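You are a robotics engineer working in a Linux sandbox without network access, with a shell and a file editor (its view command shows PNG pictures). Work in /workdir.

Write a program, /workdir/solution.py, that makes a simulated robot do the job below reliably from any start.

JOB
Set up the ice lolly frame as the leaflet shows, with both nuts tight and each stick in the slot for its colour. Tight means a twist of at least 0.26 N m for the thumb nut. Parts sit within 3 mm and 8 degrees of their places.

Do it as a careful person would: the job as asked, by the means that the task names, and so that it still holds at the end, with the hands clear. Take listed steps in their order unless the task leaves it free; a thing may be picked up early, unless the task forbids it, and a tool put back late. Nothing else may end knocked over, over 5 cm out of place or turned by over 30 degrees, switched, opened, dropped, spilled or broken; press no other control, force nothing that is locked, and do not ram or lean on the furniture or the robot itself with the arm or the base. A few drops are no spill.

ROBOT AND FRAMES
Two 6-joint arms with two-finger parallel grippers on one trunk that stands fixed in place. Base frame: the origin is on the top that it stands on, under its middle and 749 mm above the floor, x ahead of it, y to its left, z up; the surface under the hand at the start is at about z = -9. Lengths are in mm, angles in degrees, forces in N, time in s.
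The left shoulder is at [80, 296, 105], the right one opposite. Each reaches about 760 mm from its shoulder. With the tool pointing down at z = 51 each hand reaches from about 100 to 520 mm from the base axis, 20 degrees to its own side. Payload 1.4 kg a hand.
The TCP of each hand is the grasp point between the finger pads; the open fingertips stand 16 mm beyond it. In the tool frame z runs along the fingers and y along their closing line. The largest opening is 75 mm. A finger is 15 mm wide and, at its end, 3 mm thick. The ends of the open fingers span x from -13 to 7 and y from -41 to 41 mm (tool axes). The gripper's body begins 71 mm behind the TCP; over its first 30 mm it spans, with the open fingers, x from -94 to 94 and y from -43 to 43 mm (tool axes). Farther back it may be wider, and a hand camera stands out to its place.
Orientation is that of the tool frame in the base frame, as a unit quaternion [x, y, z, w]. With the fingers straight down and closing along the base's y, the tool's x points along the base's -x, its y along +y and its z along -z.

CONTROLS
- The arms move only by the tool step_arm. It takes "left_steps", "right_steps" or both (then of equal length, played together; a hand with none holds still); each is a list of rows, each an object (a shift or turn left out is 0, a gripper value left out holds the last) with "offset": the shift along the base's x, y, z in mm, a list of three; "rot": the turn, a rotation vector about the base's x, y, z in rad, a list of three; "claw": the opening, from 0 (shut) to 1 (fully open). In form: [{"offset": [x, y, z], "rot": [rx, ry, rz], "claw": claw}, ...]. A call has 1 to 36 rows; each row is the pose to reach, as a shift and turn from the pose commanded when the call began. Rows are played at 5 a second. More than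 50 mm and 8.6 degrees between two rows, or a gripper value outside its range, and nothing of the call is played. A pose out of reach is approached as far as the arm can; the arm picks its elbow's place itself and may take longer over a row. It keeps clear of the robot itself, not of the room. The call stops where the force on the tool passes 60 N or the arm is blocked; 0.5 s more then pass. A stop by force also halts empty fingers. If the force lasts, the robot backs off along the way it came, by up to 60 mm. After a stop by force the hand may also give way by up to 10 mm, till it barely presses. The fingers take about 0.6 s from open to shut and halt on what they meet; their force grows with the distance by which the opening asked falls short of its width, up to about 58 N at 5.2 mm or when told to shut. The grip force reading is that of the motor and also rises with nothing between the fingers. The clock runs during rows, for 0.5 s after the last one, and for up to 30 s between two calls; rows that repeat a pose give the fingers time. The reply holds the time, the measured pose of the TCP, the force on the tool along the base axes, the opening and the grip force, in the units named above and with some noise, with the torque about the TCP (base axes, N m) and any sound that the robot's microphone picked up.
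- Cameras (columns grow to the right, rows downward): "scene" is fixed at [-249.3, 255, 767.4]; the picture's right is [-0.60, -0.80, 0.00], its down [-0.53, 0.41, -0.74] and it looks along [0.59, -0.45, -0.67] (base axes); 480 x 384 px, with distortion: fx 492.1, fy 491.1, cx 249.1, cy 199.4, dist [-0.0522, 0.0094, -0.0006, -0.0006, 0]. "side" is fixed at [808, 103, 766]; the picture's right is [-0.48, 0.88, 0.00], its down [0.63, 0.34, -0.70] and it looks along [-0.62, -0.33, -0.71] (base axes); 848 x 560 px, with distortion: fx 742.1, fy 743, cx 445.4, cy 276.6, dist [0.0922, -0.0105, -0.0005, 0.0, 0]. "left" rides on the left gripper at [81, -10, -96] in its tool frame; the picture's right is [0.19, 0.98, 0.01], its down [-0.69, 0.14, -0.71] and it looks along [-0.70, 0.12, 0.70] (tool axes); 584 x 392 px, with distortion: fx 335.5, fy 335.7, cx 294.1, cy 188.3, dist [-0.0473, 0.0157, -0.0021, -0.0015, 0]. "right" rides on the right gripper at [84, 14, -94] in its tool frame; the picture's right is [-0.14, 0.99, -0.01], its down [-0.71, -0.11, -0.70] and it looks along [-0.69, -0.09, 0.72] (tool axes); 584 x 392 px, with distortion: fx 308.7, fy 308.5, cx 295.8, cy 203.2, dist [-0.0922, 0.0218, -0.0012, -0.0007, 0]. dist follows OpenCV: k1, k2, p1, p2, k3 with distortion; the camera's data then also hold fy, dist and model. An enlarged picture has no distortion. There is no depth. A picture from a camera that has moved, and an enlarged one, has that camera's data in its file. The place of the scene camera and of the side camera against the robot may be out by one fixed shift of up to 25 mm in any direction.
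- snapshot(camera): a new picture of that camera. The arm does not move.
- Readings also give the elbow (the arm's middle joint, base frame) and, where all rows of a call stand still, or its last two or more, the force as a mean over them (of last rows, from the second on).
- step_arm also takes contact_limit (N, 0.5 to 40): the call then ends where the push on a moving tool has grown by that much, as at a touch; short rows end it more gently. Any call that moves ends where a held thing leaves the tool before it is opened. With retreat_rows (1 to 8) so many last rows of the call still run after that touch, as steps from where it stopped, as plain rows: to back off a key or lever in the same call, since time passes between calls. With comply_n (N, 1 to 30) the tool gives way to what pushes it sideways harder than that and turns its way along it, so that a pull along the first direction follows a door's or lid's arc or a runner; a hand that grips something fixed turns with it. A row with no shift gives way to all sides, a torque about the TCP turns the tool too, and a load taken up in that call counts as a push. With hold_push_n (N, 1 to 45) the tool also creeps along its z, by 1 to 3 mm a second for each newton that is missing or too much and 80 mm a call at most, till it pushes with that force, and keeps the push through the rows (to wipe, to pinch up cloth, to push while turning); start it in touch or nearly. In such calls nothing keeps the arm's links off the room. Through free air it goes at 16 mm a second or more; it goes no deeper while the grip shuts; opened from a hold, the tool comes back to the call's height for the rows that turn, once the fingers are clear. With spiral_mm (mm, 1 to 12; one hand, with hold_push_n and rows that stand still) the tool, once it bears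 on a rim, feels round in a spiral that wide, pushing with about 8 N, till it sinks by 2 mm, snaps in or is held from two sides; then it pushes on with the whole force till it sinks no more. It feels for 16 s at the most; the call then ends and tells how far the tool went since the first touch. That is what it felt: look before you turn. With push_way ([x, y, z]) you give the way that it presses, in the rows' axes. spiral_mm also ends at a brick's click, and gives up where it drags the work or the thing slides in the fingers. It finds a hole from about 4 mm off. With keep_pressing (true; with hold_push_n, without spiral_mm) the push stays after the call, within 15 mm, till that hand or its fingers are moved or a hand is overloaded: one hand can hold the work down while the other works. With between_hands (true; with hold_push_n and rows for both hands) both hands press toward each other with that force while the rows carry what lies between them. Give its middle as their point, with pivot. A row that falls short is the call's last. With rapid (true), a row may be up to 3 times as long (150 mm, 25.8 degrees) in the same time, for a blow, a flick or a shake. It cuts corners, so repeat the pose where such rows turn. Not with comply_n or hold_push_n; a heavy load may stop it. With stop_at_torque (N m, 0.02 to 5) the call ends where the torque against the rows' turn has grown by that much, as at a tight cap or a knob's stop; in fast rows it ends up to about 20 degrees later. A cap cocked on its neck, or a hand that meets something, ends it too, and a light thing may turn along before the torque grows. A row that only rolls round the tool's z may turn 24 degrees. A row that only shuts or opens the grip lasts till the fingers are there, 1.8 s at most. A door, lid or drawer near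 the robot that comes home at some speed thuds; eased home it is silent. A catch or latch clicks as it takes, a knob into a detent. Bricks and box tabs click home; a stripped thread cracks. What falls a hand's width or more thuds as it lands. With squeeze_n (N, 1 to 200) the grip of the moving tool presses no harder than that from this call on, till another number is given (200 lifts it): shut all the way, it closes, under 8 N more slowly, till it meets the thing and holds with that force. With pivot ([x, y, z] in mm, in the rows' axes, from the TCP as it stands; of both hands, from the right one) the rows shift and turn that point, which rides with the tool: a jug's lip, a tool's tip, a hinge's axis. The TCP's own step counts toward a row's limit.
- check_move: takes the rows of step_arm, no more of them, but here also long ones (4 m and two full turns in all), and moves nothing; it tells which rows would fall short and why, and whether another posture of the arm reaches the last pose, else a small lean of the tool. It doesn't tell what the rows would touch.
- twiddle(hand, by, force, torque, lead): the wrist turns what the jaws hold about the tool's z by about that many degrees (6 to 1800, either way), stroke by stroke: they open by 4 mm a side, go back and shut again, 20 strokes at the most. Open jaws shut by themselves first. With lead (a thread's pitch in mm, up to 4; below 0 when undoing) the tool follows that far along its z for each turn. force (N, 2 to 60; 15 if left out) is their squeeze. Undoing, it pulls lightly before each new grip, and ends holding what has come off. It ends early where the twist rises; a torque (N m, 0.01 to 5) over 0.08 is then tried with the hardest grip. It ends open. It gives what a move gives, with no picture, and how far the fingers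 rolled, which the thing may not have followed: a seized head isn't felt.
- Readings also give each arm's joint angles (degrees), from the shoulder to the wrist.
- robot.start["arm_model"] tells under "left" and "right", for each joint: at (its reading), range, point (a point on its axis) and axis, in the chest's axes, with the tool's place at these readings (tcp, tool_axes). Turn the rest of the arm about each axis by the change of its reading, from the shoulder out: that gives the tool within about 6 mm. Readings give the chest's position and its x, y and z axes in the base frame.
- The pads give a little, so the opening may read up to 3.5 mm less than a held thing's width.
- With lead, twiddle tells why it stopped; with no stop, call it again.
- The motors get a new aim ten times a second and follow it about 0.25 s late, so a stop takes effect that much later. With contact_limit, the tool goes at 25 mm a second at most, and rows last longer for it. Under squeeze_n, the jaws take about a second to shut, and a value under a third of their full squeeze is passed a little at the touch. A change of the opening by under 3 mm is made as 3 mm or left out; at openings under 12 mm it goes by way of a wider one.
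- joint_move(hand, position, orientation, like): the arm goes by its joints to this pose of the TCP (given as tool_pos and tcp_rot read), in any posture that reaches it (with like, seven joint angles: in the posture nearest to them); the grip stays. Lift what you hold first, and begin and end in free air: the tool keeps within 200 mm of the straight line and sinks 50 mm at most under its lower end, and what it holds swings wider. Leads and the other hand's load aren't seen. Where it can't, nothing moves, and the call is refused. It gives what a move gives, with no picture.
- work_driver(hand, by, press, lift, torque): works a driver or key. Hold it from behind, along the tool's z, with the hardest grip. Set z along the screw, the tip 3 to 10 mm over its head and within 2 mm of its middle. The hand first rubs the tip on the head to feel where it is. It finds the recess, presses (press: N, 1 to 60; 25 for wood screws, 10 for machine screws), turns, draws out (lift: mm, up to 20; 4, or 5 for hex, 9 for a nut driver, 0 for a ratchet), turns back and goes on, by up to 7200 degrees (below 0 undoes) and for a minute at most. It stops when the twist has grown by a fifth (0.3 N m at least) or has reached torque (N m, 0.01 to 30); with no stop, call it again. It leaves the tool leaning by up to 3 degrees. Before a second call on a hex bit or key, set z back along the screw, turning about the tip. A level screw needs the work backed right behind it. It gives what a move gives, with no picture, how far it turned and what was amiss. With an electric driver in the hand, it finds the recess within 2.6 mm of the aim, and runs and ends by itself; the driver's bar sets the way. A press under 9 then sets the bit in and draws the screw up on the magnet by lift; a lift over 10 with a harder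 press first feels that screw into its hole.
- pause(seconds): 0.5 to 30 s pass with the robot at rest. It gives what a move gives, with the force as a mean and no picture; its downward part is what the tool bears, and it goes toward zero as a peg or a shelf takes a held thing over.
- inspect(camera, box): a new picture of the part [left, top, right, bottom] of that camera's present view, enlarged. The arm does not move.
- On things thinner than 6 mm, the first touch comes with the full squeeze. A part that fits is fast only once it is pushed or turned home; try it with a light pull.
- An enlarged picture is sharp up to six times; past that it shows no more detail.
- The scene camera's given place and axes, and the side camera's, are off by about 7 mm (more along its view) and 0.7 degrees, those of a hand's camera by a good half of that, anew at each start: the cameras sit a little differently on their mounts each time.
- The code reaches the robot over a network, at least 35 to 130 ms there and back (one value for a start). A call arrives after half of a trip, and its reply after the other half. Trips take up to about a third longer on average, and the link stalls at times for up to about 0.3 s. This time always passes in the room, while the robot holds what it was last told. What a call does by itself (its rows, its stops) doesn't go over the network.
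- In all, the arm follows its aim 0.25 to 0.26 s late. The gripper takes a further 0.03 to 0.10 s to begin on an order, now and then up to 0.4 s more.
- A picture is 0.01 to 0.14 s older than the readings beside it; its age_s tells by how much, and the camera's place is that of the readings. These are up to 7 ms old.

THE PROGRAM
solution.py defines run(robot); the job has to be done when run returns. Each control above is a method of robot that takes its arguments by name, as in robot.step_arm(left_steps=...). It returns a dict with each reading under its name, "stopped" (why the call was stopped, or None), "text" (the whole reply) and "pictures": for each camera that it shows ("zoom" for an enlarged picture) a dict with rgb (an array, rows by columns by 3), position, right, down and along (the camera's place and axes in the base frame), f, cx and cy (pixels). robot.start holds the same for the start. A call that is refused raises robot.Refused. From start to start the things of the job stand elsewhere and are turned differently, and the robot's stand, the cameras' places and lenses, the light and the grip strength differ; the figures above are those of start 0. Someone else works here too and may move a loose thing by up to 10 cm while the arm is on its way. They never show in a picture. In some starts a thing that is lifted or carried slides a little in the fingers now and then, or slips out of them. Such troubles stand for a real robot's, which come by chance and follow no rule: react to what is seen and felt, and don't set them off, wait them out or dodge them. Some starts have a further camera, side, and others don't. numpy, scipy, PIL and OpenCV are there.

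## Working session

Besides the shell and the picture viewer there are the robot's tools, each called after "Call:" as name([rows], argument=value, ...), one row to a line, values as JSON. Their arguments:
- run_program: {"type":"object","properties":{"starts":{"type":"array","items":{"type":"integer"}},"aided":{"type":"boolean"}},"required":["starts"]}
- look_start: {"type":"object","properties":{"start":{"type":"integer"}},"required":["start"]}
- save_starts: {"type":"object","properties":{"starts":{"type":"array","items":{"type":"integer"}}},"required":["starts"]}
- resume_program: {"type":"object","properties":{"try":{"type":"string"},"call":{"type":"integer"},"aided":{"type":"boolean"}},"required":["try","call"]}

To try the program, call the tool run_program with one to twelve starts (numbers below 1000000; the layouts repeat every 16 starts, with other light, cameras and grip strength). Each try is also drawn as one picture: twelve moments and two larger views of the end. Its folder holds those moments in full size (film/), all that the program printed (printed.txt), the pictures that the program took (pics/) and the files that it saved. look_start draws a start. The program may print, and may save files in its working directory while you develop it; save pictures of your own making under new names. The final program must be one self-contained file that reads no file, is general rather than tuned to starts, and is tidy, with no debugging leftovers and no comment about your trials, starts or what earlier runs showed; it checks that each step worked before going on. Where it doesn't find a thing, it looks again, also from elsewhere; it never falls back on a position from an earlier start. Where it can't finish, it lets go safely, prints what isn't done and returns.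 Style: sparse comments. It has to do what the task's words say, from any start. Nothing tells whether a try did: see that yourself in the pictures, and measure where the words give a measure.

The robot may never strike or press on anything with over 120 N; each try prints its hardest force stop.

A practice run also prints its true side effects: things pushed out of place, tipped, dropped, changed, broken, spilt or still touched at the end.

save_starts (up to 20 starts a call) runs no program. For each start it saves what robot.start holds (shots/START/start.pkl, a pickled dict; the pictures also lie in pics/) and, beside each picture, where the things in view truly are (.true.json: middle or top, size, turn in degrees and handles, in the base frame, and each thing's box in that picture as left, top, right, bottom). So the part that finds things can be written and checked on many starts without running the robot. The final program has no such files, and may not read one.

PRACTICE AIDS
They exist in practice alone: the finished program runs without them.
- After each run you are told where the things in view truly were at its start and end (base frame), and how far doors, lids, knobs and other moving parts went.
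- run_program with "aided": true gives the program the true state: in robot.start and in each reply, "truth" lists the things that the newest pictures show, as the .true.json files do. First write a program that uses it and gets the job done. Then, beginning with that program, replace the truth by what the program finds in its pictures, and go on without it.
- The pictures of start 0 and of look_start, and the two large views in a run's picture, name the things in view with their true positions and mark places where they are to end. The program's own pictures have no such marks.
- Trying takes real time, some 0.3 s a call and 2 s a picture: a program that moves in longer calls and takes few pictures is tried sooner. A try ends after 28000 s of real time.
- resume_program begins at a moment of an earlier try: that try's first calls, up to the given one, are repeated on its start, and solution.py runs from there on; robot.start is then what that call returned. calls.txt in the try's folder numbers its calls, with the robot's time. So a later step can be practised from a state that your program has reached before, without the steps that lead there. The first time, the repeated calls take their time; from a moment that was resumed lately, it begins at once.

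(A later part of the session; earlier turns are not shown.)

```bash
cd /workdir; python3 -c "
import pickle, numpy as np, cv2, json
from PIL import Image
ims=[]
for i in range(16):
    s=pickle.load(open(f'shots/{i}/start.pkl','rb'))
    print(i,{c:(p['rgb'].shape[:2],np.round(p['position']).tolist(),p['f']) for c,p in s['pictures'].items()}, s['left_tool_pos'], s['right_tool_pos'])
    ims.append(cv2.resize(s['pictures']['scene']['rgb'],(480,384)))
for k in range(2):
    a=ims[8*k:8*k+8]
    Image.fromarray(np.vstack([np.hstack(a[:4]),np.hstack(a[4:])])).save(f'/tmp/m{k}.png')
for i in range(16):
    th={}
    for c in ['scene','side','left','right']:
        for t in json.load(open(f'shots/{i}/pics/000_{c}.true.json'))['things']:
            th[(t['name'],tuple(t['centre']))]=t
    print('---',i)
    for k in sorted(th):
        t=th[k]; print('  ',t['name'],t['centre'],t['size'],t['yaw'],t['tilt'],t['foot_top_z'],{a:b for a,b in t.items() if a not in ('name','centre','size','yaw','tilt','foot_top_z','box')} or '')
"
```

```text
0 {'scene': ((384, 480), [-249.0, 255.0, 767.0], 492.1), 'right': ((392, 584), [74.0, -526.0, 225.0], 308.7), 'left': ((392, 584), [309.0, 210.0, 226.0], 335.5), 'side': ((560, 848), [808.0, 103.0, 766.0], 742.1)} [389.0, 219.5, 131.5] [158.7, -539.3, 130.9]
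1 {'scene': ((384, 480), [-457.0, 440.0, 993.0], 509.1), 'right': ((392, 584), [81.0, -530.0, 226.0], 342.1), 'left': ((392, 584), [306.0, 205.0, 228.0], 286.5), 'side': ((560, 848), [1020.0, 220.0, 992.0], 778.3)} [389.2, 219.4, 131.9] [158.5, -539.9, 131.4]
2 {'scene': ((384, 480), [-243.0, 306.0, 721.0], 474.6), 'right': ((392, 584), [75.0, -519.0, 226.0], 363.1), 'left': ((392, 584), [312.0, 205.0, 225.0], 373.7), 'side': ((560, 848), [897.0, -824.0, 934.0], 747.9)} [388.0, 219.5, 131.2] [159.0, -539.7, 130.7]
3 {'scene': ((384, 480), [-328.0, -466.0, 1125.0], 519.3), 'right': ((392, 584), [322.0, -283.0, 222.0], 327.9), 'left': ((392, 584), [313.0, 282.0, 227.0], 335.4), 'side': ((560, 848), [601.0, 518.0, 857.0], 659.3)} [397.8, 297.6, 130.8] [399.1, -297.8, 130.4]
4 {'scene': ((384, 480), [-440.0, -544.0, 1220.0], 519.3), 'right': ((392, 584), [317.0, -286.0, 222.0], 381.1), 'left': ((392, 584), [323.0, 280.0, 217.0], 342.1), 'side': ((560, 848), [917.0, -239.0, 1200.0], 755.4)} [398.8, 297.6, 125.0] [398.6, -297.6, 130.6]
5 {'scene': ((384, 480), [-258.0, 406.0, 741.0], 509.1), 'right': ((392, 584), [83.0, -526.0, 224.0], 342.6), 'left': ((392, 584), [319.0, 282.0, 233.0], 331.4), 'side': ((560, 848), [676.0, -686.0, 737.0], 595.5)} [397.7, 297.4, 139.7] [158.1, -539.9, 131.2]
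6 {'scene': ((384, 480), [-97.0, 288.0, 890.0], 471.9), 'right': ((392, 584), [70.0, -527.0, 228.0], 327.8), 'left': ((392, 584), [309.0, 205.0, 245.0], 326.3), 'side': ((560, 848), [854.0, -67.0, 708.0], 704.9)} [387.8, 220.1, 148.0] [158.6, -539.4, 130.7]
7 {'scene': ((384, 480), [-52.0, 381.0, 734.0], 440.9), 'right': ((392, 584), [74.0, -528.0, 224.0], 316.3), 'left': ((392, 584), [307.0, 211.0, 227.0], 378.7), 'side': ((560, 848), [822.0, -120.0, 787.0], 729.7)} [388.4, 219.4, 131.3] [158.4, -540.0, 131.2]
8 {'scene': ((384, 480), [-50.0, 267.0, 871.0], 419.1), 'right': ((392, 584), [81.0, -518.0, 226.0], 324.3), 'left': ((392, 584), [303.0, 201.0, 227.0], 354.7), 'side': ((560, 848), [-290.0, 652.0, 1468.0], 747.9)} [388.5, 219.3, 131.2] [158.8, -540.0, 130.7]
9 {'scene': ((384, 480), [-140.0, 437.0, 649.0], 498.6), 'right': ((392, 584), [78.0, -528.0, 228.0], 305.0), 'left': ((392, 584), [306.0, 204.0, 225.0], 363.3), 'side': ((560, 848), [604.0, -786.0, 622.0], 683.6)} [388.5, 219.2, 133.4] [158.7, -539.6, 131.2]
10 {'scene': ((384, 480), [-261.0, 224.0, 765.0], 478.5), 'right': ((392, 584), [83.0, -527.0, 224.0], 351.5), 'left': ((392, 584), [305.0, 210.0, 237.0], 350.3), 'side': ((560, 848), [843.0, -92.0, 764.0], 720.9)} [386.9, 219.2, 142.3] [158.0, -539.8, 131.2]
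11 {'scene': ((384, 480), [812.0, -328.0, 763.0], 444.7), 'right': ((392, 584), [317.0, -283.0, 227.0], 324.4), 'left': ((392, 584), [321.0, 277.0, 225.0], 374.8), 'side': ((560, 848), [-336.0, 848.0, 1441.0], 778.3)} [397.1, 297.6, 131.9] [398.8, -298.0, 130.7]
12 {'scene': ((384, 480), [-886.0, -1068.0, 1021.0], 504.1), 'right': ((392, 584), [315.0, -279.0, 224.0], 359.6), 'left': ((392, 584), [318.0, 278.0, 212.0], 349.3), 'side': ((560, 848), [-163.0, -825.0, 637.0], 626.4)} [399.4, 297.7, 116.6] [397.5, -298.3, 131.1]
13 {'scene': ((384, 480), [-493.0, 612.0, 912.0], 509.1), 'right': ((392, 584), [80.0, -525.0, 224.0], 315.8), 'left': ((392, 584), [310.0, 202.0, 226.0], 310.2), 'side': ((560, 848), [806.0, 54.0, 699.0], 680.9)} [388.8, 219.4, 129.0] [157.7, -539.1, 130.7]
14 {'scene': ((384, 480), [-260.0, 456.0, 668.0], 514.2), 'right': ((392, 584), [72.0, -529.0, 229.0], 315.9), 'left': ((392, 584), [307.0, 199.0, 235.0], 380.9), 'side': ((560, 848), [763.0, -588.0, 663.0], 648.7)} [388.0, 219.8, 141.1] [158.3, -539.9, 131.2]
15 {'scene': ((384, 480), [-196.0, -311.0, 815.0], 479.2), 'right': ((392, 584), [315.0, -276.0, 224.0], 345.6), 'left': ((392, 584), [320.0, 288.0, 229.0], 292.4), 'side': ((560, 848), [-546.0, -676.0, 1369.0], 786.0)} [397.5, 298.0, 131.3] [397.6, -297.6, 130.8]
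--- 0
   green stick [303.0, -448.0, 45.0] [25.0, 14.0, 97.0] -87.0 0 [-3.0, 94.0] 
   green stick [335.0, -446.0, 45.0] [25.0, 14.0, 97.0] -87.0 0 [-3.0, 94.0] 
   lolly mould [205.0, 52.0, 28.0] [37.0, 36.0, 75.0] -73.0 0 [-9.0, 66.0] 
   lolly mould [214.0, -19.0, 28.0] [37.0, 36.0, 75.0] -81.0 0 [-9.0, 66.0] 
   lolly mould [285.0, -28.0, 28.0] [37.0, 36.0, 75.0] -116.0 0 [-9.0, 66.0] 
   lolly mould [349.0, 108.0, 28.0] [37.0, 36.0, 75.0] -114.0 0 [-9.0, 66.0] 
   lolly mould [394.0, 45.0, 28.0] [37.0, 36.0, 75.0] -108.0 0 [-9.0, 66.0] 
   lolly mould [444.0, -14.0, 28.0] [37.0, 36.0, 75.0] -90.0 0 [-9.0, 66.0] 
   mould rack [203.0, -227.0, -4.0] [302.0, 46.0, 10.0] -84.0 0 [-9.0, 1.0] 
   mould stand [349.0, -218.0, 46.0] [302.0, 66.0, 111.0] -89.0 0 [-9.0, 102.0] 
   red stick [237.0, -452.0, 45.0] [25.0, 14.0, 97.0] -87.0 0 [-3.0, 94.0] 
   red stick [270.0, -450.0, 45.0] [25.0, 14.0, 97.0] -87.0 0 [-3.0, 94.0] 
   slotted cover [434.0, -215.0, -4.0] [302.0, 46.0, 10.0] -90.0 0 [-9.0, 1.0] 
   thumb nut [378.0, -523.0, -1.0] [26.0, 26.0, 15.0] -75.0 0 [-9.0, 7.0] 
   yellow stick [368.0, -445.0, 45.0] [25.0, 14.0, 97.0] -87.0 0 [-3.0, 94.0] 
   yellow stick [401.0, -443.0, 45.0] [25.0, 14.0, 97.0] -87.0 0 [-3.0, 94.0] 
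--- 1
   green stick [319.0, -406.0, 50.0] [25.0, 14.0, 97.0] -85.0 1 [1.0, 98.0] 
   green stick [351.0, -403.0, 50.0] [25.0, 14.0, 97.0] -85.0 1 [1.0, 98.0] 
   lolly mould [100.0, 53.0, 33.0] [37.0, 36.0, 75.0] -74.0 0 [-5.0, 70.0] 
   lolly mould [180.0, 79.0, 33.0] [37.0, 36.0, 75.0] -94.0 0 [-5.0, 70.0] 
   lolly mould [181.0, 10.0, 33.0] [37.0, 36.0, 75.0] -83.0 0 [-5.0, 70.0] 
   lolly mould [264.0, 21.0, 33.0] [37.0, 36.0, 75.0] -97.0 0 [-5.0, 70.0] 
   lolly mould [341.0, 31.0, 33.0] [37.0, 36.0, 75.0] -77.0 0 [-5.0, 70.0] 
   lolly mould [423.0, 36.0, 33.0] [37.0, 36.0, 75.0] -58.0 0 [-5.0, 70.0] 
   mould rack [199.0, -177.0, 0.0] [302.0, 46.0, 10.0] -99.0 0 [-5.0, 5.0] 
   mould stand [336.0, -172.0, 51.0] [302.0, 66.0, 111.0] -87.0 0 [-5.0, 106.0] 
   red stick [253.0, -411.0, 50.0] [25.0, 14.0, 97.0] -85.0 1 [1.0, 98.0] 
   red stick [286.0, -409.0, 50.0] [25.0, 14.0, 97.0] -85.0 1 [1.0, 98.0] 
   slotted cover [438.0, -169.0, 0.0] [302.0, 46.0, 10.0] -88.0 0 [-5.0, 5.0] 
   thumb nut [108.0, -467.0, 3.0] [26.0, 26.0, 15.0] -92.0 0 [-5.0, 11.0] 
   yellow stick [384.0, -400.0, 50.0] [25.0, 14.0, 97.0] -85.0 1 [1.0, 98.0] 
   yellow stick [417.0, -398.0, 50.0] [25.0, 14.0, 97.0] -85.0 1 [1.0, 98.0] 
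--- 2
   green stick [322.0, -409.0, 58.0] [27.0, 15.0, 104.0] -84.0 1 [6.0, 110.0] 
   green stick [355.0, -406.0, 58.0] [27.0, 15.0, 104.0] -84.0 1 [6.0, 110.0] 
   lolly mould [151.0, 81.0, 40.0] [40.0, 38.0, 80.0] -85.0 0 [0.0, 80.0] 
   lolly mould [194.0, 17.0, 40.0] [40.0, 38.0, 80.0] -78.0 0 [0.0, 80.0] 
   lolly mould [210.0, 114.0, 40.0] [40.0, 38.0, 80.0] -73.0 0 [0.0, 80.0] 
   lolly mould [282.0, 22.0, 40.0] [40.0, 38.0, 80.0] -96.0 0 [0.0, 80.0] 
   lolly mould [318.0, 113.0, 40.0] [40.0, 38.0, 80.0] -81.0 0 [0.0, 80.0] 
   lolly mould [350.0, 44.0, 40.0] [40.0, 38.0, 80.0] -88.0 0 [0.0, 80.0] 
   mould rack [215.0, -189.0, 5.0] [324.0, 50.0, 10.0] -75.0 0 [0.0, 10.0] 
   mould stand [353.0, -184.0, 59.0] [324.0, 71.0, 119.0] -85.0 0 [0.0, 118.0] 
   red stick [252.0, -416.0, 58.0] [27.0, 15.0, 104.0] -84.0 1 [6.0, 110.0] 
   red stick [285.0, -412.0, 58.0] [27.0, 15.0, 104.0] -84.0 1 [6.0, 110.0] 
   slotted cover [442.0, -134.0, 5.0] [324.0, 50.0, 10.0] -82.0 0 [0.0, 10.0] 
   thumb nut [219.0, -489.0, 8.0] [28.0, 28.0, 17.0] -82.0 0 [0.0, 16.0] 
   yellow stick [390.0, -402.0, 58.0] [27.0, 15.0, 104.0] -84.0 1 [6.0, 110.0] 
   yellow stick [428.0, -399.0, 58.0] [27.0, 15.0, 104.0] -84.0 1 [6.0, 110.0] 
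--- 3
   green stick [257.0, -77.0, 46.0] [25.0, 13.0, 95.0] -104.0 0 [-1.0, 94.0] 
   green stick [288.0, -85.0, 46.0] [25.0, 13.0, 95.0] -104.0 0 [-1.0, 94.0] 
   lolly mould [163.0, 368.0, 30.0] [37.0, 35.0, 73.0] -127.0 0 [-7.0, 66.0] 
   lolly mould [246.0, 366.0, 30.0] [37.0, 35.0, 73.0] -114.0 0 [-7.0, 66.0] 
   lolly mould [353.0, 335.0, 30.0] [37.0, 35.0, 73.0] -74.0 0 [-7.0, 66.0] 
   lolly mould [414.0, 388.0, 30.0] [37.0, 35.0, 73.0] -83.0 0 [-7.0, 66.0] 
   lolly mould [425.0, 300.0, 30.0] [37.0, 35.0, 73.0] -117.0 0 [-7.0, 66.0] 
   lolly mould [499.0, 304.0, 30.0] [37.0, 35.0, 73.0] -112.0 0 [-7.0, 66.0] 
   mould rack [227.0, 152.0, -2.0] [297.0, 46.0, 10.0] -110.0 0 [-7.0, 3.0] 
   mould stand [353.0, 108.0, 48.0] [297.0, 65.0, 109.0] -106.0 0 [-7.0, 102.0] 
   red stick [194.0, -61.0, 46.0] [25.0, 13.0, 95.0] -104.0 0 [-1.0, 94.0] 
   red stick [226.0, -69.0, 46.0] [25.0, 13.0, 95.0] -104.0 0 [-1.0, 94.0] 
   slotted cover [446.0, 101.0, -2.0] [297.0, 46.0, 10.0] -102.0 0 [-7.0, 3.0] 
   thumb nut [94.0, -75.0, 1.0] [26.0, 26.0, 15.0] -116.0 0 [-7.0, 8.0] 
   yellow stick [320.0, -92.0, 46.0] [25.0, 13.0, 95.0] -104.0 0 [-1.0, 94.0] 
   yellow stick [351.0, -100.0, 46.0] [25.0, 13.0, 95.0] -104.0 0 [-1.0, 94.0] 
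--- 4
   green stick [187.0, -453.0, 52.0] [25.0, 14.0, 96.0] -100.0 1 [4.0, 101.0] 
   green stick [219.0, -459.0, 52.0] [25.0, 14.0, 96.0] -100.0 1 [4.0, 101.0] 
   lolly mould [135.0, -48.0, 35.0] [37.0, 35.0, 74.0] -112.0 0 [-2.0, 73.0] 
   lolly mould [160.0, 26.0, 35.0] [37.0, 35.0, 74.0] -100.0 0 [-2.0, 73.0] 
   lolly mould [230.0, -47.0, 35.0] [37.0, 35.0, 74.0] -126.0 0 [-2.0, 73.0] 
   lolly mould [255.0, 28.0, 35.0] [37.0, 35.0, 74.0] -136.0 0 [-2.0, 73.0] 
   lolly mould [328.0, -1.0, 35.0] [37.0, 35.0, 74.0] -92.0 0 [-2.0, 73.0] 
   lolly mould [410.0, -59.0, 35.0] [37.0, 35.0, 74.0] -131.0 0 [-2.0, 73.0] 
   mould rack [182.0, -247.0, 3.0] [301.0, 46.0, 10.0] -111.0 0 [-2.0, 8.0] 
   mould stand [286.0, -254.0, 53.0] [301.0, 66.0, 110.0] -101.0 0 [-2.0, 109.0] 
   red stick [122.0, -442.0, 52.0] [25.0, 14.0, 96.0] -100.0 1 [4.0, 101.0] 
   red stick [154.0, -447.0, 52.0] [25.0, 14.0, 96.0] -100.0 1 [4.0, 101.0] 
   slotted cover [367.0, -284.0, 3.0] [301.0, 46.0, 10.0] -100.0 0 [-2.0, 8.0] 
   thumb nut [33.0, -515.0, 6.0] [26.0, 26.0, 15.0] -102.0 0 [-2.0, 14.0] 
   yellow stick [251.0, -464.0, 52.0] [25.0, 14.0, 96.0] -100.0 1 [4.0, 101.0] 
   yellow stick [284.0, -470.0, 52.0] [25.0, 14.0, 96.0] -100.0 1 [4.0, 101.0] 
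--- 5
   green stick [291.0, -444.0, 49.0] [26.0, 14.0, 101.0] -90.0 1 [-2.0, 100.0] 
   green stick [325.0, -443.0, 49.0] [26.0, 14.0, 101.0] -90.0 1 [-2.0, 100.0] 
   lolly mould [186.0, 58.0, 31.0] [39.0, 37.0, 78.0] -93.0 0 [-7.0, 70.0] 
   lolly mould [207.0, -26.0, 31.0] [39.0, 37.0, 78.0] -92.0 0 [-7.0, 70.0] 
   lolly mould [267.0, -18.0, 31.0] [39.0, 37.0, 78.0] -71.0 0 [-7.0, 70.0] 
   lolly mould [323.0, 113.0, 31.0] [39.0, 37.0, 78.0] -101.0 0 [-7.0, 70.0] 
   lolly mould [333.0, -21.0, 31.0] [39.0, 37.0, 78.0] -90.0 0 [-7.0, 70.0] 
   lolly mould [460.0, 58.0, 31.0] [39.0, 37.0, 78.0] -72.0 0 [-7.0, 70.0] 
   mould rack [198.0, -228.0, -2.0] [315.0, 49.0, 10.0] -82.0 0 [-7.0, 3.0] 
   mould stand [307.0, -234.0, 50.0] [315.0, 69.0, 116.0] -93.0 0 [-7.0, 108.0] 
   red stick [222.0, -444.0, 49.0] [26.0, 14.0, 101.0] -90.0 1 [-2.0, 100.0] 
   red stick [254.0, -444.0, 49.0] [26.0, 14.0, 101.0] -90.0 1 [-2.0, 100.0] 
   slotted cover [420.0, -188.0, -2.0] [315.0, 49.0, 10.0] -91.0 0 [-7.0, 3.0] 
   thumb nut [232.0, -565.0, 1.0] [27.0, 27.0, 16.0] -92.0 0 [-7.0, 9.0] 
   yellow stick [358.0, -443.0, 49.0] [26.0, 14.0, 101.0] -90.0 1 [-2.0, 100.0] 
   yellow stick [394.0, -443.0, 49.0] [26.0, 14.0, 101.0] -90.0 1 [-2.0, 100.0] 
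--- 6
   green stick [248.0, -421.0, 51.0] [27.0, 14.0, 102.0] -93.0 0 [0.0, 102.0] 
   green stick [282.0, -423.0, 51.0] [27.0, 14.0, 102.0] -93.0 0 [0.0, 102.0] 
   lolly mould [113.0, 37.0, 33.0] [39.0, 37.0, 79.0] -120.0 0 [-6.0, 73.0] 
   lolly mould [120.0, -33.0, 33.0] [39.0, 37.0, 79.0] -109.0 0 [-6.0, 73.0] 
   lolly mould [234.0, 68.0, 33.0] [39.0, 37.0, 79.0] -103.0 0 [-6.0, 73.0] 
   lolly mould [251.0, -1.0, 33.0] [39.0, 37.0, 79.0] -112.0 0 [-6.0, 73.0] 
   lolly mould [318.0, 102.0, 33.0] [39.0, 37.0, 79.0] -115.0 0 [-6.0, 73.0] 
   lolly mould [400.0, 26.0, 33.0] [39.0, 37.0, 79.0] -101.0 0 [-6.0, 73.0] 
   mould rack [209.0, -203.0, -1.0] [318.0, 49.0, 10.0] -94.0 0 [-6.0, 4.0] 
   mould stand [315.0, -207.0, 53.0] [318.0, 69.0, 117.0] -87.0 0 [-6.0, 111.0] 
   red stick [178.0, -418.0, 51.0] [27.0, 14.0, 102.0] -93.0 0 [0.0, 102.0] 
   red stick [213.0, -420.0, 51.0] [27.0, 14.0, 102.0] -93.0 0 [0.0, 102.0] 
   slotted cover [401.0, -211.0, -1.0] [318.0, 49.0, 10.0] -91.0 0 [-6.0, 4.0] 
   thumb nut [116.0, -485.0, 2.0] [28.0, 28.0, 16.0] -80.0 0 [-6.0, 11.0] 
   yellow stick [317.0, -425.0, 51.0] [27.0, 14.0, 102.0] -93.0 0 [0.0, 102.0] 
   yellow stick [352.0, -427.0, 51.0] [27.0, 14.0, 102.0] -93.0 0 [0.0, 102.0] 
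--- 7
   green stick [332.0, -422.0, 53.0] [28.0, 15.0, 106.0] -84.0 0 [0.0, 106.0] 
   green stick [368.0, -418.0, 53.0] [28.0, 15.0, 106.0] -84.0 0 [0.0, 106.0] 
   lolly mould [217.0, 0.0, 34.0] [41.0, 39.0, 82.0] -80.0 0 [-7.0, 75.0] 
   lolly mould [271.0, 64.0, 34.0] [41.0, 39.0, 82.0] -81.0 0 [-7.0, 75.0] 
   lolly mould [292.0, 138.0, 34.0] [41.0, 39.0, 82.0] -103.0 0 [-7.0, 75.0] 
   lolly mould [296.0, 6.0, 34.0] [41.0, 39.0, 82.0] -90.0 0 [-7.0, 75.0] 
   lolly mould [332.0, 74.0, 34.0] [41.0, 39.0, 82.0] -98.0 0 [-7.0, 75.0] 
   lolly mould [360.0, 4.0, 34.0] [41.0, 39.0, 82.0] -80.0 0 [-7.0, 75.0] 
   mould rack [223.0, -219.0, -1.0] [331.0, 51.0, 11.0] -89.0 0 [-7.0, 4.0] 
   mould stand [356.0, -208.0, 54.0] [331.0, 72.0, 121.0] -87.0 0 [-7.0, 115.0] 
   red stick [260.0, -430.0, 53.0] [28.0, 15.0, 106.0] -84.0 0 [0.0, 106.0] 
   red stick [296.0, -426.0, 53.0] [28.0, 15.0, 106.0] -84.0 0 [0.0, 106.0] 
   slotted cover [448.0, -129.0, -1.0] [331.0, 51.0, 11.0] -84.0 0 [-7.0, 4.0] 
   thumb nut [270.0, -540.0, 2.0] [29.0, 29.0, 17.0] -84.0 0 [-7.0, 10.0] 
   yellow stick [404.0, -414.0, 53.0] [28.0, 15.0, 106.0] -84.0 0 [0.0, 106.0] 
   yellow stick [440.0, -411.0, 53.0] [28.0, 15.0, 106.0] -84.0 0 [0.0, 106.0] 
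--- 8
   green stick [350.0, -420.0, 48.0] [26.0, 14.0, 102.0] -81.0 1 [-3.0, 99.0] 
   green stick [385.0, -415.0, 48.0] [26.0, 14.0, 102.0] -81.0 1 [-3.0, 99.0] 
   lolly mould [103.0, -10.0, 30.0] [39.0, 37.0, 78.0] -84.0 0 [-9.0, 69.0] 
   lolly mould [202.0, -14.0, 30.0] [39.0, 37.0, 78.0] -92.0 0 [-9.0, 69.0] 
   lolly mould [206.0, 63.0, 30.0] [39.0, 37.0, 78.0] -94.0 0 [-9.0, 69.0] 
   lolly mould [272.0, 4.0, 30.0] [39.0, 37.0, 78.0] -83.0 0 [-9.0, 69.0] 
   lolly mould [291.0, 84.0, 30.0] [39.0, 37.0, 78.0] -72.0 0 [-9.0, 69.0] 
   lolly mould [348.0, -6.0, 30.0] [39.0, 37.0, 78.0] -87.0 0 [-9.0, 69.0] 
   mould rack [205.0, -213.0, -4.0] [318.0, 49.0, 10.0] -82.0 0 [-9.0, 1.0] 
   mould stand [318.0, -206.0, 49.0] [318.0, 69.0, 116.0] -89.0 0 [-9.0, 107.0] 
   red stick [282.0, -431.0, 48.0] [26.0, 14.0, 102.0] -81.0 1 [-3.0, 99.0] 
   red stick [316.0, -426.0, 48.0] [26.0, 14.0, 102.0] -81.0 1 [-3.0, 99.0] 
   slotted cover [438.0, -159.0, -4.0] [318.0, 49.0, 10.0] -85.0 0 [-9.0, 1.0] 
   thumb nut [244.0, -513.0, -1.0] [28.0, 28.0, 16.0] -95.0 0 [-9.0, 7.0] 
   yellow stick [419.0, -410.0, 48.0] [26.0, 14.0, 102.0] -81.0 1 [-3.0, 99.0] 
   yellow stick [453.0, -405.0, 48.0] [26.0, 14.0, 102.0] -81.0 1 [-3.0, 99.0] 
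--- 9
   green stick [305.0, -389.0, 47.0] [25.0, 13.0, 95.0] -90.0 0 [-1.0, 95.0] 
   green stick [337.0, -389.0, 47.0] [25.0, 13.0, 95.0] -90.0 0 [-1.0, 95.0] 
   lolly mould [111.0, -45.0, 30.0] [37.0, 35.0, 73.0] -94.0 0 [-6.0, 67.0] 
   lolly mould [204.0, 14.0, 30.0] [37.0, 35.0, 73.0] -87.0 0 [-6.0, 67.0] 
   lolly mould [246.0, 113.0, 30.0] [37.0, 35.0, 73.0] -73.0 0 [-6.0, 67.0] 
   lolly mould [292.0, 19.0, 30.0] [37.0, 35.0, 73.0] -73.0 0 [-6.0, 67.0] 
   lolly mould [311.0, 110.0, 30.0] [37.0, 35.0, 73.0] -77.0 0 [-6.0, 67.0] 
   lolly mould [414.0, 51.0, 30.0] [37.0, 35.0, 73.0] -110.0 0 [-6.0, 67.0] 
   mould rack [244.0, -174.0, -2.0] [297.0, 46.0, 10.0] -79.0 0 [-6.0, 3.0] 
   mould stand [335.0, -181.0, 48.0] [297.0, 65.0, 109.0] -81.0 0 [-6.0, 102.0] 
   red stick [240.0, -389.0, 47.0] [25.0, 13.0, 95.0] -90.0 0 [-1.0, 95.0] 
   red stick [272.0, -389.0, 47.0] [25.0, 13.0, 95.0] -90.0 0 [-1.0, 95.0] 
   slotted cover [420.0, -159.0, -2.0] [297.0, 46.0, 10.0] -82.0 0 [-6.0, 3.0] 
   thumb nut [160.0, -398.0, 1.0] [26.0, 26.0, 15.0] -51.0 0 [-6.0, 9.0] 
   yellow stick [369.0, -390.0, 47.0] [25.0, 13.0, 95.0] -90.0 0 [-1.0, 95.0] 
   yellow stick [402.0, -390.0, 47.0] [25.0, 13.0, 95.0] -90.0 0 [-1.0, 95.0] 
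--- 10
   green stick [308.0, -417.0, 56.0] [27.0, 15.0, 104.0] -89.0 0 [4.0, 107.0] 
   green stick [343.0, -416.0, 56.0] [27.0, 15.0, 104.0] -89.0 0 [4.0, 107.0] 
   lolly mould [130.0, 39.0, 37.0] [40.0, 38.0, 80.0] -87.0 0 [-2.0, 77.0] 
   lolly mould [217.0, 3.0, 37.0] [40.0, 38.0, 80.0] -85.0 0 [-2.0, 77.0] 
   lolly mould [246.0, 121.0, 37.0] [40.0, 38.0, 80.0] -83.0 0 [-2.0, 77.0] 
   lolly mould [285.0, 22.0, 37.0] [40.0, 38.0, 80.0] -83.0 0 [-2.0, 77.0] 
   lolly mould [401.0, 129.0, 37.0] [40.0, 38.0, 80.0] -105.0 0 [-2.0, 77.0] 
   lolly mould [412.0, 25.0, 37.0] [40.0, 38.0, 80.0] -90.0 0 [-2.0, 77.0] 
   mould rack [229.0, -206.0, 3.0] [323.0, 50.0, 10.0] -81.0 0 [-2.0, 8.0] 
   mould stand [331.0, -194.0, 57.0] [323.0, 70.0, 118.0] -87.0 0 [-2.0, 116.0] 
   red stick [237.0, -419.0, 56.0] [27.0, 15.0, 104.0] -89.0 0 [4.0, 107.0] 
   red stick [272.0, -418.0, 56.0] [27.0, 15.0, 104.0] -89.0 0 [4.0, 107.0] 
   slotted cover [428.0, -185.0, 3.0] [323.0, 50.0, 10.0] -85.0 0 [-2.0, 8.0] 
   thumb nut [239.0, -509.0, 6.0] [28.0, 28.0, 17.0] -82.0 0 [-2.0, 14.0] 
   yellow stick [378.0, -416.0, 56.0] [27.0, 15.0, 104.0] -89.0 0 [4.0, 107.0] 
   yellow stick [413.0, -415.0, 56.0] [27.0, 15.0, 104.0] -89.0 0 [4.0, 107.0] 
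--- 11
   green stick [136.0, -442.0, 43.0] [24.0, 13.0, 93.0] -93.0 1 [-4.0, 90.0] 
   green stick [165.0, -444.0, 43.0] [24.0, 13.0, 93.0] -93.0 1 [-4.0, 90.0] 
   lolly mould [82.0, -135.0, 26.0] [36.0, 34.0, 72.0] -84.0 0 [-9.0, 62.0] 
   lolly mould [163.0, 21.0, 26.0] [36.0, 34.0, 72.0] -108.0 0 [-9.0, 62.0] 
   lolly mould [267.0, -24.0, 26.0] [36.0, 34.0, 72.0] -114.0 0 [-9.0, 62.0] 
   lolly mould [296.0, 61.0, 26.0] [36.0, 34.0, 72.0] -89.0 0 [-9.0, 62.0] 
   lolly mould [351.0, -20.0, 26.0] [36.0, 34.0, 72.0] -100.0 0 [-9.0, 62.0] 
   lolly mould [415.0, -32.0, 26.0] [36.0, 34.0, 72.0] -78.0 0 [-9.0, 62.0] 
   mould rack [188.0, -213.0, -5.0] [291.0, 45.0, 9.0] -106.0 0 [-9.0, 0.0] 
   mould stand [329.0, -212.0, 44.0] [291.0, 63.0, 107.0] -92.0 0 [-9.0, 97.0] 
   red stick [70.0, -438.0, 43.0] [24.0, 13.0, 93.0] -93.0 1 [-4.0, 90.0] 
   red stick [102.0, -440.0, 43.0] [24.0, 13.0, 93.0] -93.0 1 [-4.0, 90.0] 
   slotted cover [422.0, -223.0, -5.0] [291.0, 45.0, 9.0] -92.0 0 [-9.0, 0.0] 
   thumb nut [165.0, -515.0, -2.0] [25.0, 25.0, 15.0] -129.0 0 [-9.0, 5.0] 
   yellow stick [197.0, -446.0, 43.0] [24.0, 13.0, 93.0] -93.0 1 [-4.0, 90.0] 
   yellow stick [229.0, -447.0, 43.0] [24.0, 13.0, 93.0] -93.0 1 [-4.0, 90.0] 
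--- 12
   green stick [181.0, -460.0, 59.0] [28.0, 15.0, 108.0] -98.0 0 [5.0, 113.0] 
   green stick [217.0, -465.0, 59.0] [28.0, 15.0, 108.0] -98.0 0 [5.0, 113.0] 
   lolly mould [126.0, 31.0, 40.0] [42.0, 40.0, 83.0] -94.0 0 [-1.0, 82.0] 
   lolly mould [156.0, -73.0, 40.0] [42.0, 40.0, 83.0] -83.0 0 [-1.0, 82.0] 
   lolly mould [192.0, 18.0, 40.0] [42.0, 40.0, 83.0] -131.0 0 [-1.0, 82.0] 
   lolly mould [258.0, -36.0, 40.0] [42.0, 40.0, 83.0] -101.0 0 [-1.0, 82.0] 
   lolly mould [325.0, 76.0, 40.0] [42.0, 40.0, 83.0] -124.0 0 [-1.0, 82.0] 
   lolly mould [329.0, -39.0, 40.0] [42.0, 40.0, 83.0] -102.0 0 [-1.0, 82.0] 
   mould rack [204.0, -243.0, 4.0] [336.0, 52.0, 11.0] -96.0 0 [-1.0, 9.0] 
   mould stand [289.0, -250.0, 60.0] [336.0, 73.0, 123.0] -98.0 0 [-1.0, 122.0] 
   red stick [108.0, -449.0, 59.0] [28.0, 15.0, 108.0] -98.0 0 [5.0, 113.0] 
   red stick [145.0, -455.0, 59.0] [28.0, 15.0, 108.0] -98.0 0 [5.0, 113.0] 
   slotted cover [393.0, -261.0, 4.0] [336.0, 52.0, 11.0] -96.0 0 [-1.0, 10.0] 
   thumb nut [132.0, -547.0, 7.0] [29.0, 29.0, 17.0] -127.0 0 [-1.0, 16.0] 
   yellow stick [253.0, -470.0, 59.0] [28.0, 15.0, 108.0] -98.0 0 [5.0, 113.0] 
   yellow stick [290.0, -476.0, 59.0] [28.0, 15.0, 108.0] -98.0 0 [5.0, 113.0] 
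--- 13
   green stick [243.0, -404.0, 52.0] [27.0, 15.0, 106.0] -95.0 0 [0.0, 105.0] 
   green stick [279.0, -407.0, 52.0] [27.0, 15.0, 106.0] -95.0 0 [0.0, 105.0] 
   lolly mould [68.0, -90.0, 34.0] [41.0, 39.0, 81.0] -63.0 0 [-7.0, 75.0] 
   lolly mould [110.0, -20.0, 34.0] [41.0, 39.0, 81.0] -93.0 0 [-7.0, 75.0] 
   lolly mould [215.0, 57.0, 34.0] [41.0, 39.0, 81.0] -126.0 0 [-7.0, 75.0] 
   lolly mould [231.0, 134.0, 34.0] [41.0, 39.0, 81.0] -111.0 0 [-7.0, 75.0] 
   lolly mould [297.0, 27.0, 34.0] [41.0, 39.0, 81.0] -80.0 0 [-7.0, 75.0] 
   lolly mould [388.0, 22.0, 34.0] [41.0, 39.0, 81.0] -86.0 0 [-7.0, 75.0] 
   mould rack [195.0, -186.0, -1.0] [330.0, 51.0, 11.0] -91.0 0 [-7.0, 4.0] 
   mould stand [290.0, -187.0, 54.0] [330.0, 72.0, 121.0] -91.0 0 [-7.0, 114.0] 
   red stick [172.0, -398.0, 52.0] [27.0, 15.0, 106.0] -95.0 0 [0.0, 105.0] 
   red stick [207.0, -401.0, 52.0] [27.0, 15.0, 106.0] -95.0 0 [0.0, 105.0] 
   slotted cover [391.0, -186.0, -1.0] [330.0, 51.0, 11.0] -92.0 0 [-7.0, 4.0] 
   thumb nut [148.0, -474.0, 2.0] [29.0, 29.0, 17.0] -115.0 0 [-7.0, 10.0] 
   yellow stick [315.0, -410.0, 52.0] [27.0, 15.0, 106.0] -95.0 0 [0.0, 105.0] 
   yellow stick [351.0, -414.0, 52.0] [27.0, 15.0, 106.0] -95.0 0 [0.0, 105.0] 
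--- 14
   green stick [286.0, -443.0, 54.0] [27.0, 14.0, 103.0] -91.0 1 [2.0, 105.0] 
   green stick [321.0, -444.0, 54.0] [27.0, 14.0, 103.0] -91.0 1 [2.0, 105.0] 
   lolly mould [81.0, -84.0, 36.0] [40.0, 38.0, 79.0] -110.0 0 [-4.0, 75.0] 
   lolly mould [163.0, -17.0, 36.0] [40.0, 38.0, 79.0] -86.0 0 [-4.0, 75.0] 
   lolly mould [225.0, -29.0, 36.0] [40.0, 38.0, 79.0] -76.0 0 [-4.0, 75.0] 
   lolly mould [279.0, 60.0, 36.0] [40.0, 38.0, 79.0] -93.0 0 [-4.0, 75.0] 
   lolly mould [287.0, -1.0, 36.0] [40.0, 38.0, 79.0] -89.0 0 [-4.0, 75.0] 
   lolly mould [389.0, 43.0, 36.0] [40.0, 38.0, 79.0] -80.0 0 [-4.0, 75.0] 
   mould rack [221.0, -234.0, 1.0] [320.0, 49.0, 10.0] -92.0 0 [-4.0, 6.0] 
   mould stand [315.0, -221.0, 55.0] [320.0, 70.0, 117.0] -91.0 0 [-4.0, 114.0] 
   red stick [216.0, -442.0, 54.0] [27.0, 14.0, 103.0] -91.0 1 [2.0, 105.0] 
   red stick [249.0, -442.0, 54.0] [27.0, 14.0, 103.0] -91.0 1 [2.0, 105.0] 
   slotted cover [413.0, -195.0, 1.0] [320.0, 49.0, 10.0] -89.0 0 [-4.0, 7.0] 
   thumb nut [121.0, -438.0, 4.0] [28.0, 28.0, 16.0] -92.0 0 [-4.0, 13.0] 
   yellow stick [354.0, -444.0, 54.0] [27.0, 14.0, 103.0] -91.0 1 [2.0, 105.0] 
   yellow stick [391.0, -445.0, 54.0] [27.0, 14.0, 103.0] -91.0 1 [2.0, 105.0] 
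--- 15
   green stick [269.0, -65.0, 52.0] [28.0, 15.0, 107.0] -96.0 1 [-1.0, 106.0] 
   green stick [306.0, -69.0, 52.0] [28.0, 15.0, 107.0] -96.0 1 [-1.0, 106.0] 
   lolly mould [189.0, 463.0, 34.0] [41.0, 39.0, 82.0] -101.0 0 [-8.0, 75.0] 
   lolly mould [230.0, 366.0, 34.0] [41.0, 39.0, 82.0] -80.0 0 [-8.0, 75.0] 
   lolly mould [291.0, 357.0, 34.0] [41.0, 39.0, 82.0] -95.0 0 [-8.0, 75.0] 
   lolly mould [322.0, 458.0, 34.0] [41.0, 39.0, 82.0] -92.0 0 [-8.0, 75.0] 
   lolly mould [367.0, 384.0, 34.0] [41.0, 39.0, 82.0] -97.0 0 [-8.0, 75.0] 
   lolly mould [430.0, 346.0, 34.0] [41.0, 39.0, 82.0] -110.0 0 [-8.0, 75.0] 
   mould rack [201.0, 157.0, -2.0] [334.0, 51.0, 11.0] -99.0 0 [-8.0, 3.0] 
   mould stand [321.0, 146.0, 54.0] [334.0, 73.0, 122.0] -97.0 0 [-8.0, 115.0] 
   red stick [197.0, -57.0, 52.0] [28.0, 15.0, 107.0] -96.0 1 [-1.0, 106.0] 
   red stick [233.0, -61.0, 52.0] [28.0, 15.0, 107.0] -96.0 1 [-1.0, 106.0] 
   slotted cover [425.0, 136.0, -2.0] [334.0, 51.0, 11.0] -97.0 0 [-8.0, 3.0] 
   thumb nut [148.0, -116.0, 1.0] [29.0, 29.0, 17.0] -101.0 0 [-8.0, 10.0] 
   yellow stick [342.0, -73.0, 52.0] [28.0, 15.0, 107.0] -96.0 1 [-1.0, 106.0] 
   yellow stick [378.0, -77.0, 52.0] [28.0, 15.0, 107.0] -96.0 1 [-1.0, 106.0] 
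```

View /tmp/m0.png

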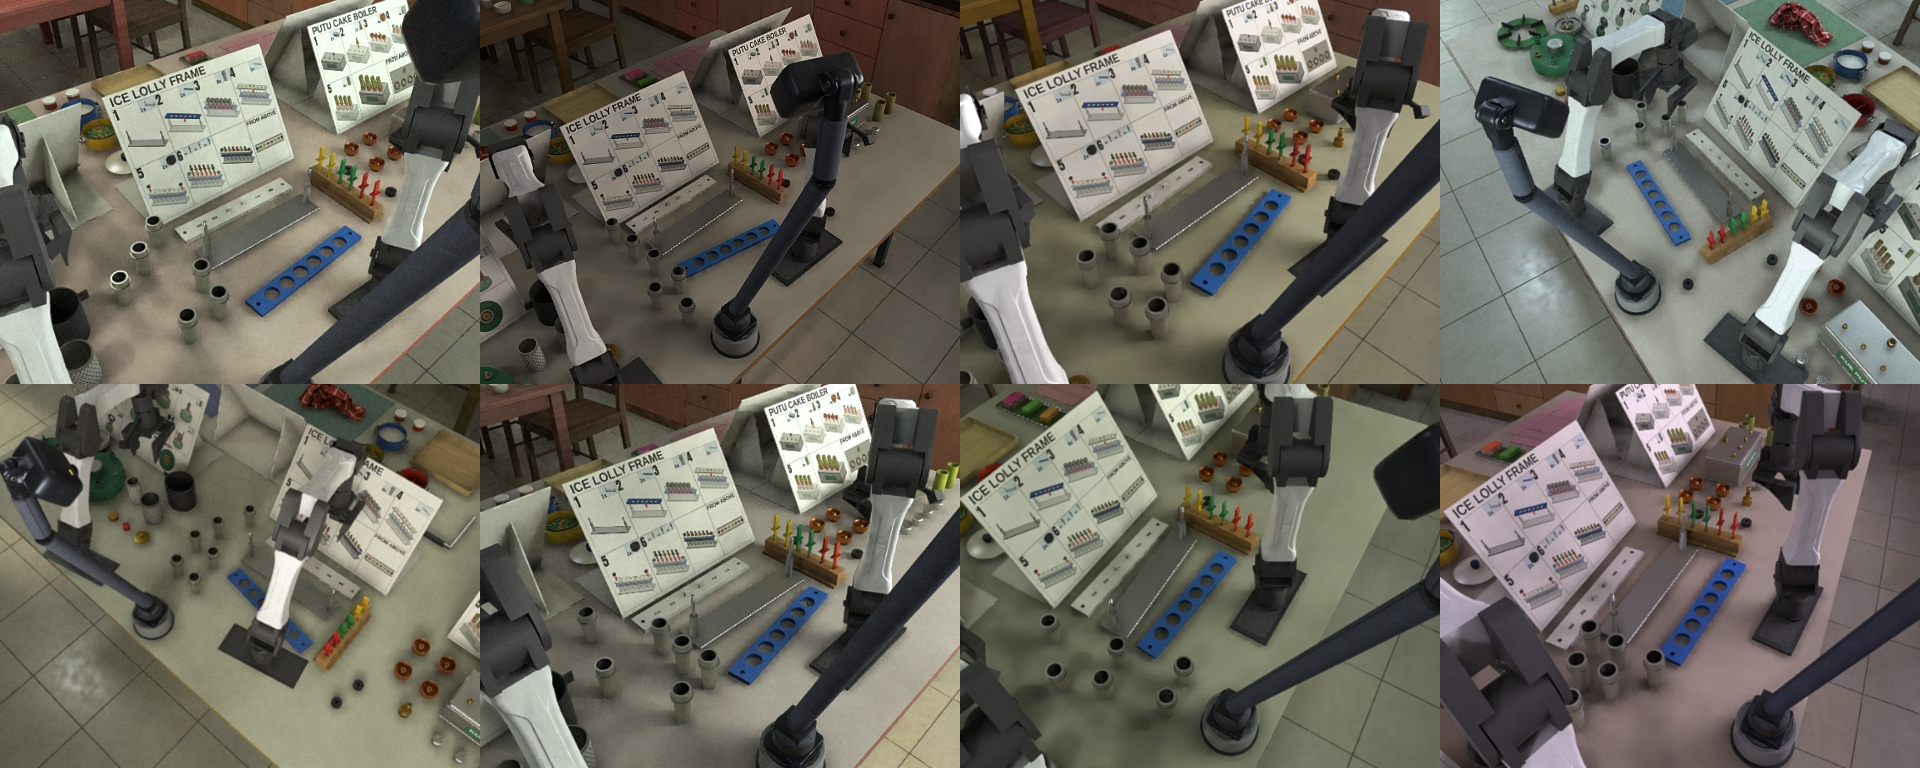

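View /tmp/m1.png

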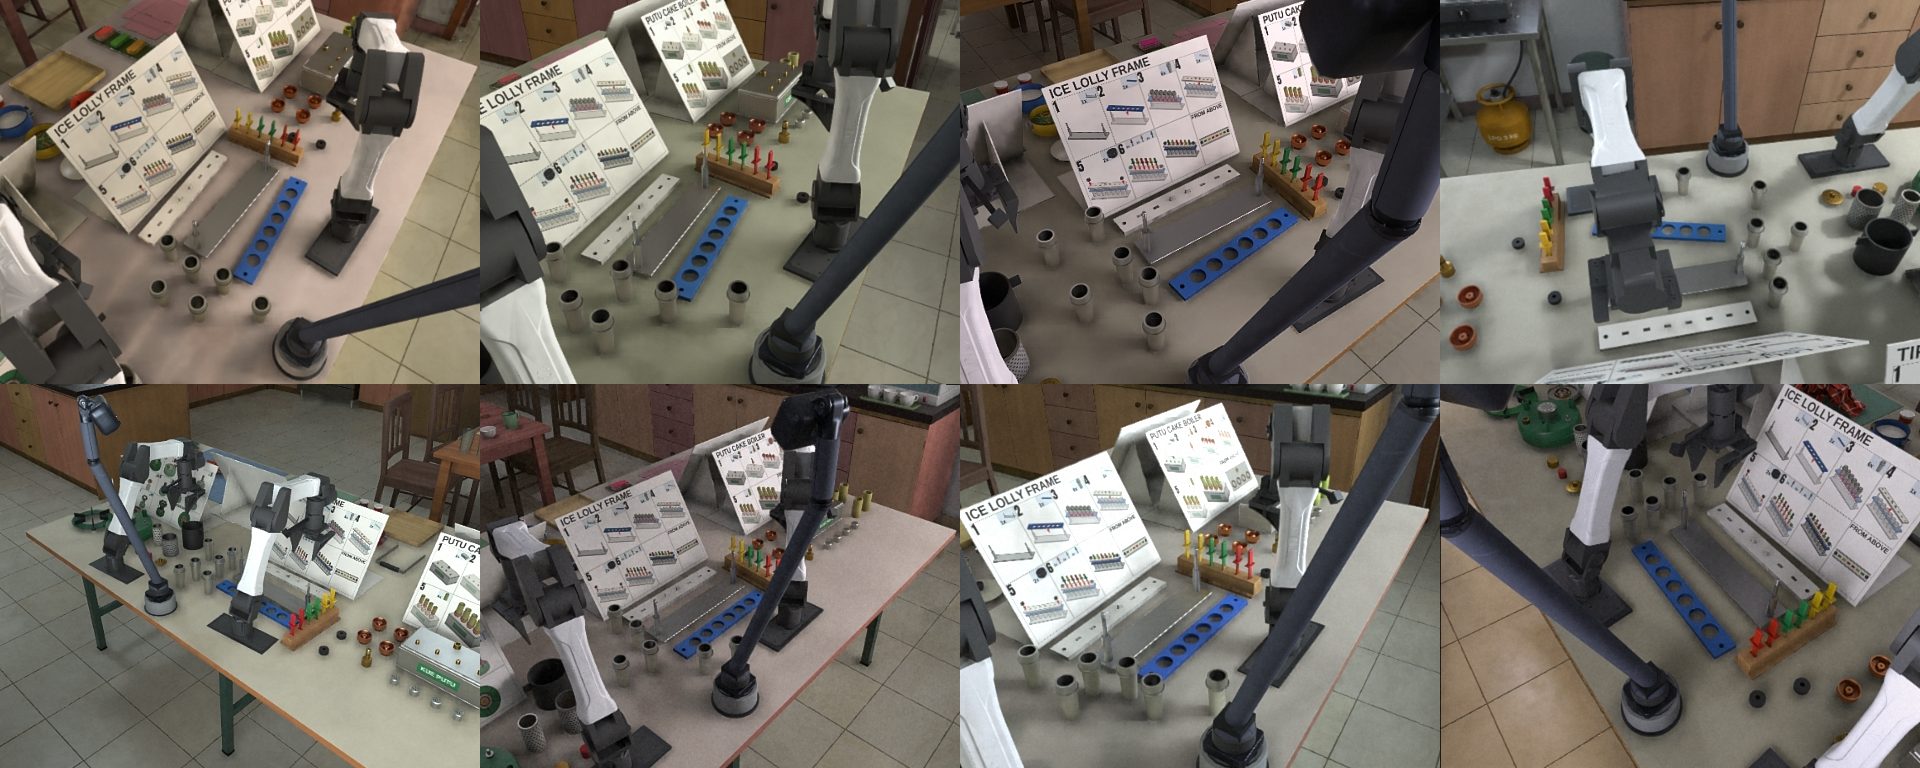

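```bash
cd /workdir; cat > solution.py <<'E'
import pickle, os, sys
def run(robot):
    print([a for a in dir(robot)])
    out=[]
    for cam,box in [('scene',[90,40,310,225]),('scene',[100,85,190,160]),('scene',[150,75,230,139]),('scene',[195,60,285,130]),('scene',[115,145,195,209]),('scene',[165,135,245,199]),('scene',[215,110,295,174]),
       ('side',[240,340,380,440]),('side',[270,270,410,370]),('side',[180,260,320,360]),('side',[470,330,610,450]),('side',[330,240,570,360]),('side',[240,340,500,520])]:
        r=robot.inspect(camera=cam,box=box)
        p=r['pictures']['zoom']
        print(cam,box,{k:(v if k!='rgb' else v.shape) for k,v in p.items()},r.get('t'))
    print(r.keys()); print(r['text'])
    print(robot.start['truth'])
E
```

```text
(no output)
```

Call:
run_program(starts=[0], aided=true)

```text
start 0: the program ran to its end; ended at 1 s after 13 calls; force stops 0; side effects: none; picture: runs/002_start0/film.png
truly, at the start (base frame, mm): mould stand middle [349.0, -218.0, 46.0], turned -89.0 degrees; mould rack middle [203.0, -227.0, -4.0], turned -84.0 degrees; slotted cover middle [434.0, -215.0, -4.0], turned -90.0 degrees; lolly mould middle [214.0, -19.0, 28.0], turned -81.0 degrees; green stick middle [303.0, -448.0, 45.0], turned -87.0 degrees; lolly mould middle [349.0, 108.0, 28.0], turned -114.0 degrees; yellow stick middle [368.0, -445.0, 45.0], turned -87.0 degrees; lolly mould middle [285.0, -28.0, 28.0], turned -116.0 degrees; red stick middle [237.0, -452.0, 45.0], turned -87.0 degrees; lolly mould middle [205.0, 52.0, 28.0], turned -73.0 degrees; red stick middle [270.0, -450.0, 45.0], turned -87.0 degrees; lolly mould middle [444.0, -14.0, 28.0], turned -90.0 degrees; yellow stick middle [401.0, -443.0,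 45.0], turned -87.0 degrees; lolly mould middle [394.0, 45.0, 28.0], turned -108.0 degrees; green stick middle [335.0, -446.0, 45.0], turned -87.0 degrees; thumb nut middle [378.0, -523.0, -1.0], turned -75.0 degrees
truly, at the end (base frame, mm): mould stand middle [349.0, -218.0, 46.0], turned -89.0 degrees; mould rack middle [203.0, -227.0, -4.0], turned -84.0 degrees; slotted cover middle [434.0, -215.0, -4.0], turned -90.0 degrees; lolly mould middle [214.0, -19.0, 28.0], turned -81.0 degrees; green stick middle [303.0, -448.0, 45.0], turned -87.0 degrees; lolly mould middle [349.0, 108.0, 28.0], turned -114.0 degrees; yellow stick middle [368.0, -445.0, 45.0], turned -87.0 degrees; lolly mould middle [285.0, -28.0, 28.0], turned -116.0 degrees; red stick middle [237.0, -452.0, 45.0], turned -87.0 degrees; lolly mould middle [205.0, 52.0, 28.0], turned -73.0 degrees; red stick middle [270.0, -450.0, 45.0], turned -87.0 degrees; lolly mould middle [444.0, -14.0, 28.0], turned -90.0 degrees; yellow stick middle [401.0, -443.0, 45.0], turned -87.0 degrees; lolly mould middle [394.0, 45.0, 28.0], turned -108.0 degrees; green stick middle [335.0, -446.0, 45.0], turned -87.0 degrees; thumb nut middle [378.0, -523.0, -1.0], turned -75.0 degrees
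07]), 'along': array([-0.6162, -0.3336, -0.7134]), 'f': 2357.5, 'cx': 661.1, 'cy': -199.7, 'age_s': 0.054, 'rgb': (565, 848, 3)} None
dict_keys(['stopped', 'text', '3.18 times; it has an f, cx and cy of its own', 'truth', 'pictures'])
3.18 times; it has an f, cx and cy of its own
[{'name': 'mould stand', 'centre': [349.0, -218.0, 46.0], 'size': [302.0, 66.0, 111.0], 'yaw': -89.0, 'tilt': 0, 'foot_top_z': [-9.0, 102.0]}, {'name': 'mould rack', 'centre': [203.0, -227.0, -4.0], 'size': [302.0, 46.0, 10.0], 'yaw': -84.0, 'tilt': 0, 'foot_top_z': [-9.0, 1.0]}, {'name': 'slotted cover', 'centre': [434.0, -215.0, -4.0], 'size': [302.0, 46.0, 10.0], 'yaw': -90.0, 'tilt': 0, 'foot_top_z': [-9.0, 1.0]}, {'name': 'lolly mould', 'centre': [214.0, -19.0, 28.0], 'size': [37.0, 36.0, 75.0], 'yaw': -81.0, 'tilt': 0, 'foot_top_z': [-9.0, 66.0]}, {'name': 'green stick', 'centre': [303.0, -448.0, 45.0], 'size': [25.0, 14.0, 97.0], 'yaw': -87.0, 'tilt': 0, 'foot_top_z': [-3.0, 94.0]}, {'name': 'lolly mould', 'centre': [349.0, 108.0, 28.0], 'size': [37.0, 36.0, 75.0], 'yaw': -114.0, 'tilt': 0, 'foot_top_z': [-9.0, 66.0]}, {'name': 'yellow stick', 'centre': [368.0, -445.0, 45.0], 'size': [25.0, 14.0, 97.0], 'yaw': -87.0, 'tilt': 0, 'foot_top_z': [-3.0, 94.0]}, {'name': 'lolly mould', 'centre': [285.0, -28.0, 28.0], 'size': [37.0, 36.0, 75.0], 'yaw': -116.0, 'tilt': 0, 'foot_top_z': [-9.0, 66.0]}, {'name': 'red stick', 'centre': [237.0, -452.0, 45.0], 'size': [25.0, 14.0, 97.0], 'yaw': -87.0, 'tilt': 0, 'foot_top_z': [-3.0, 94.0]}, {'name': 'lolly mould', 'centre': [205.0, 52.0, 28.0], 'size': [37.0, 36.0, 75.0], 'yaw': -73.0, 'tilt': 0, 'foot_top_z': [-9.0, 66.0]}, {'name': 'red stick', 'centre': [270.0, -450.0, 45.0], 'size': [25.0, 14.0, 97.0], 'yaw': -87.0, 'tilt': 0, 'foot_top_z': [-3.0,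 94.0]}, {'name': 'lolly mould', 'centre': [444.0, -14.0, 28.0], 'size': [37.0, 36.0, 75.0], 'yaw': -90.0, 'tilt': 0, 'foot_top_z': [-9.0, 66.0]}, {'name': 'yellow stick', 'centre': [401.0, -443.0, 45.0], 'size': [25.0, 14.0, 97.0], 'yaw': -87.0, 'tilt': 0, 'foot_top_z': [-3.0, 94.0]}, {'name': 'lolly mould', 'centre': [394.0, 45.0, 28.0], 'size': [37.0, 36.0, 75.0], 'yaw': -108.0, 'tilt': 0, 'foot_top_z': [-9.0, 66.0]}, {'name': 'green stick', 'centre': [335.0, -446.0, 45.0], 'size': [25.0, 14.0, 97.0], 'yaw': -87.0, 'tilt': 0, 'foot_top_z': [-3.0, 94.0]}, {'name': 'thumb nut', 'centre': [378.0, -523.0, -1.0], 'size': [26.0, 26.0, 15.0], 'yaw': -75.0, 'tilt': 0, 'foot_top_z': [-9.0, 7.0]}]
```

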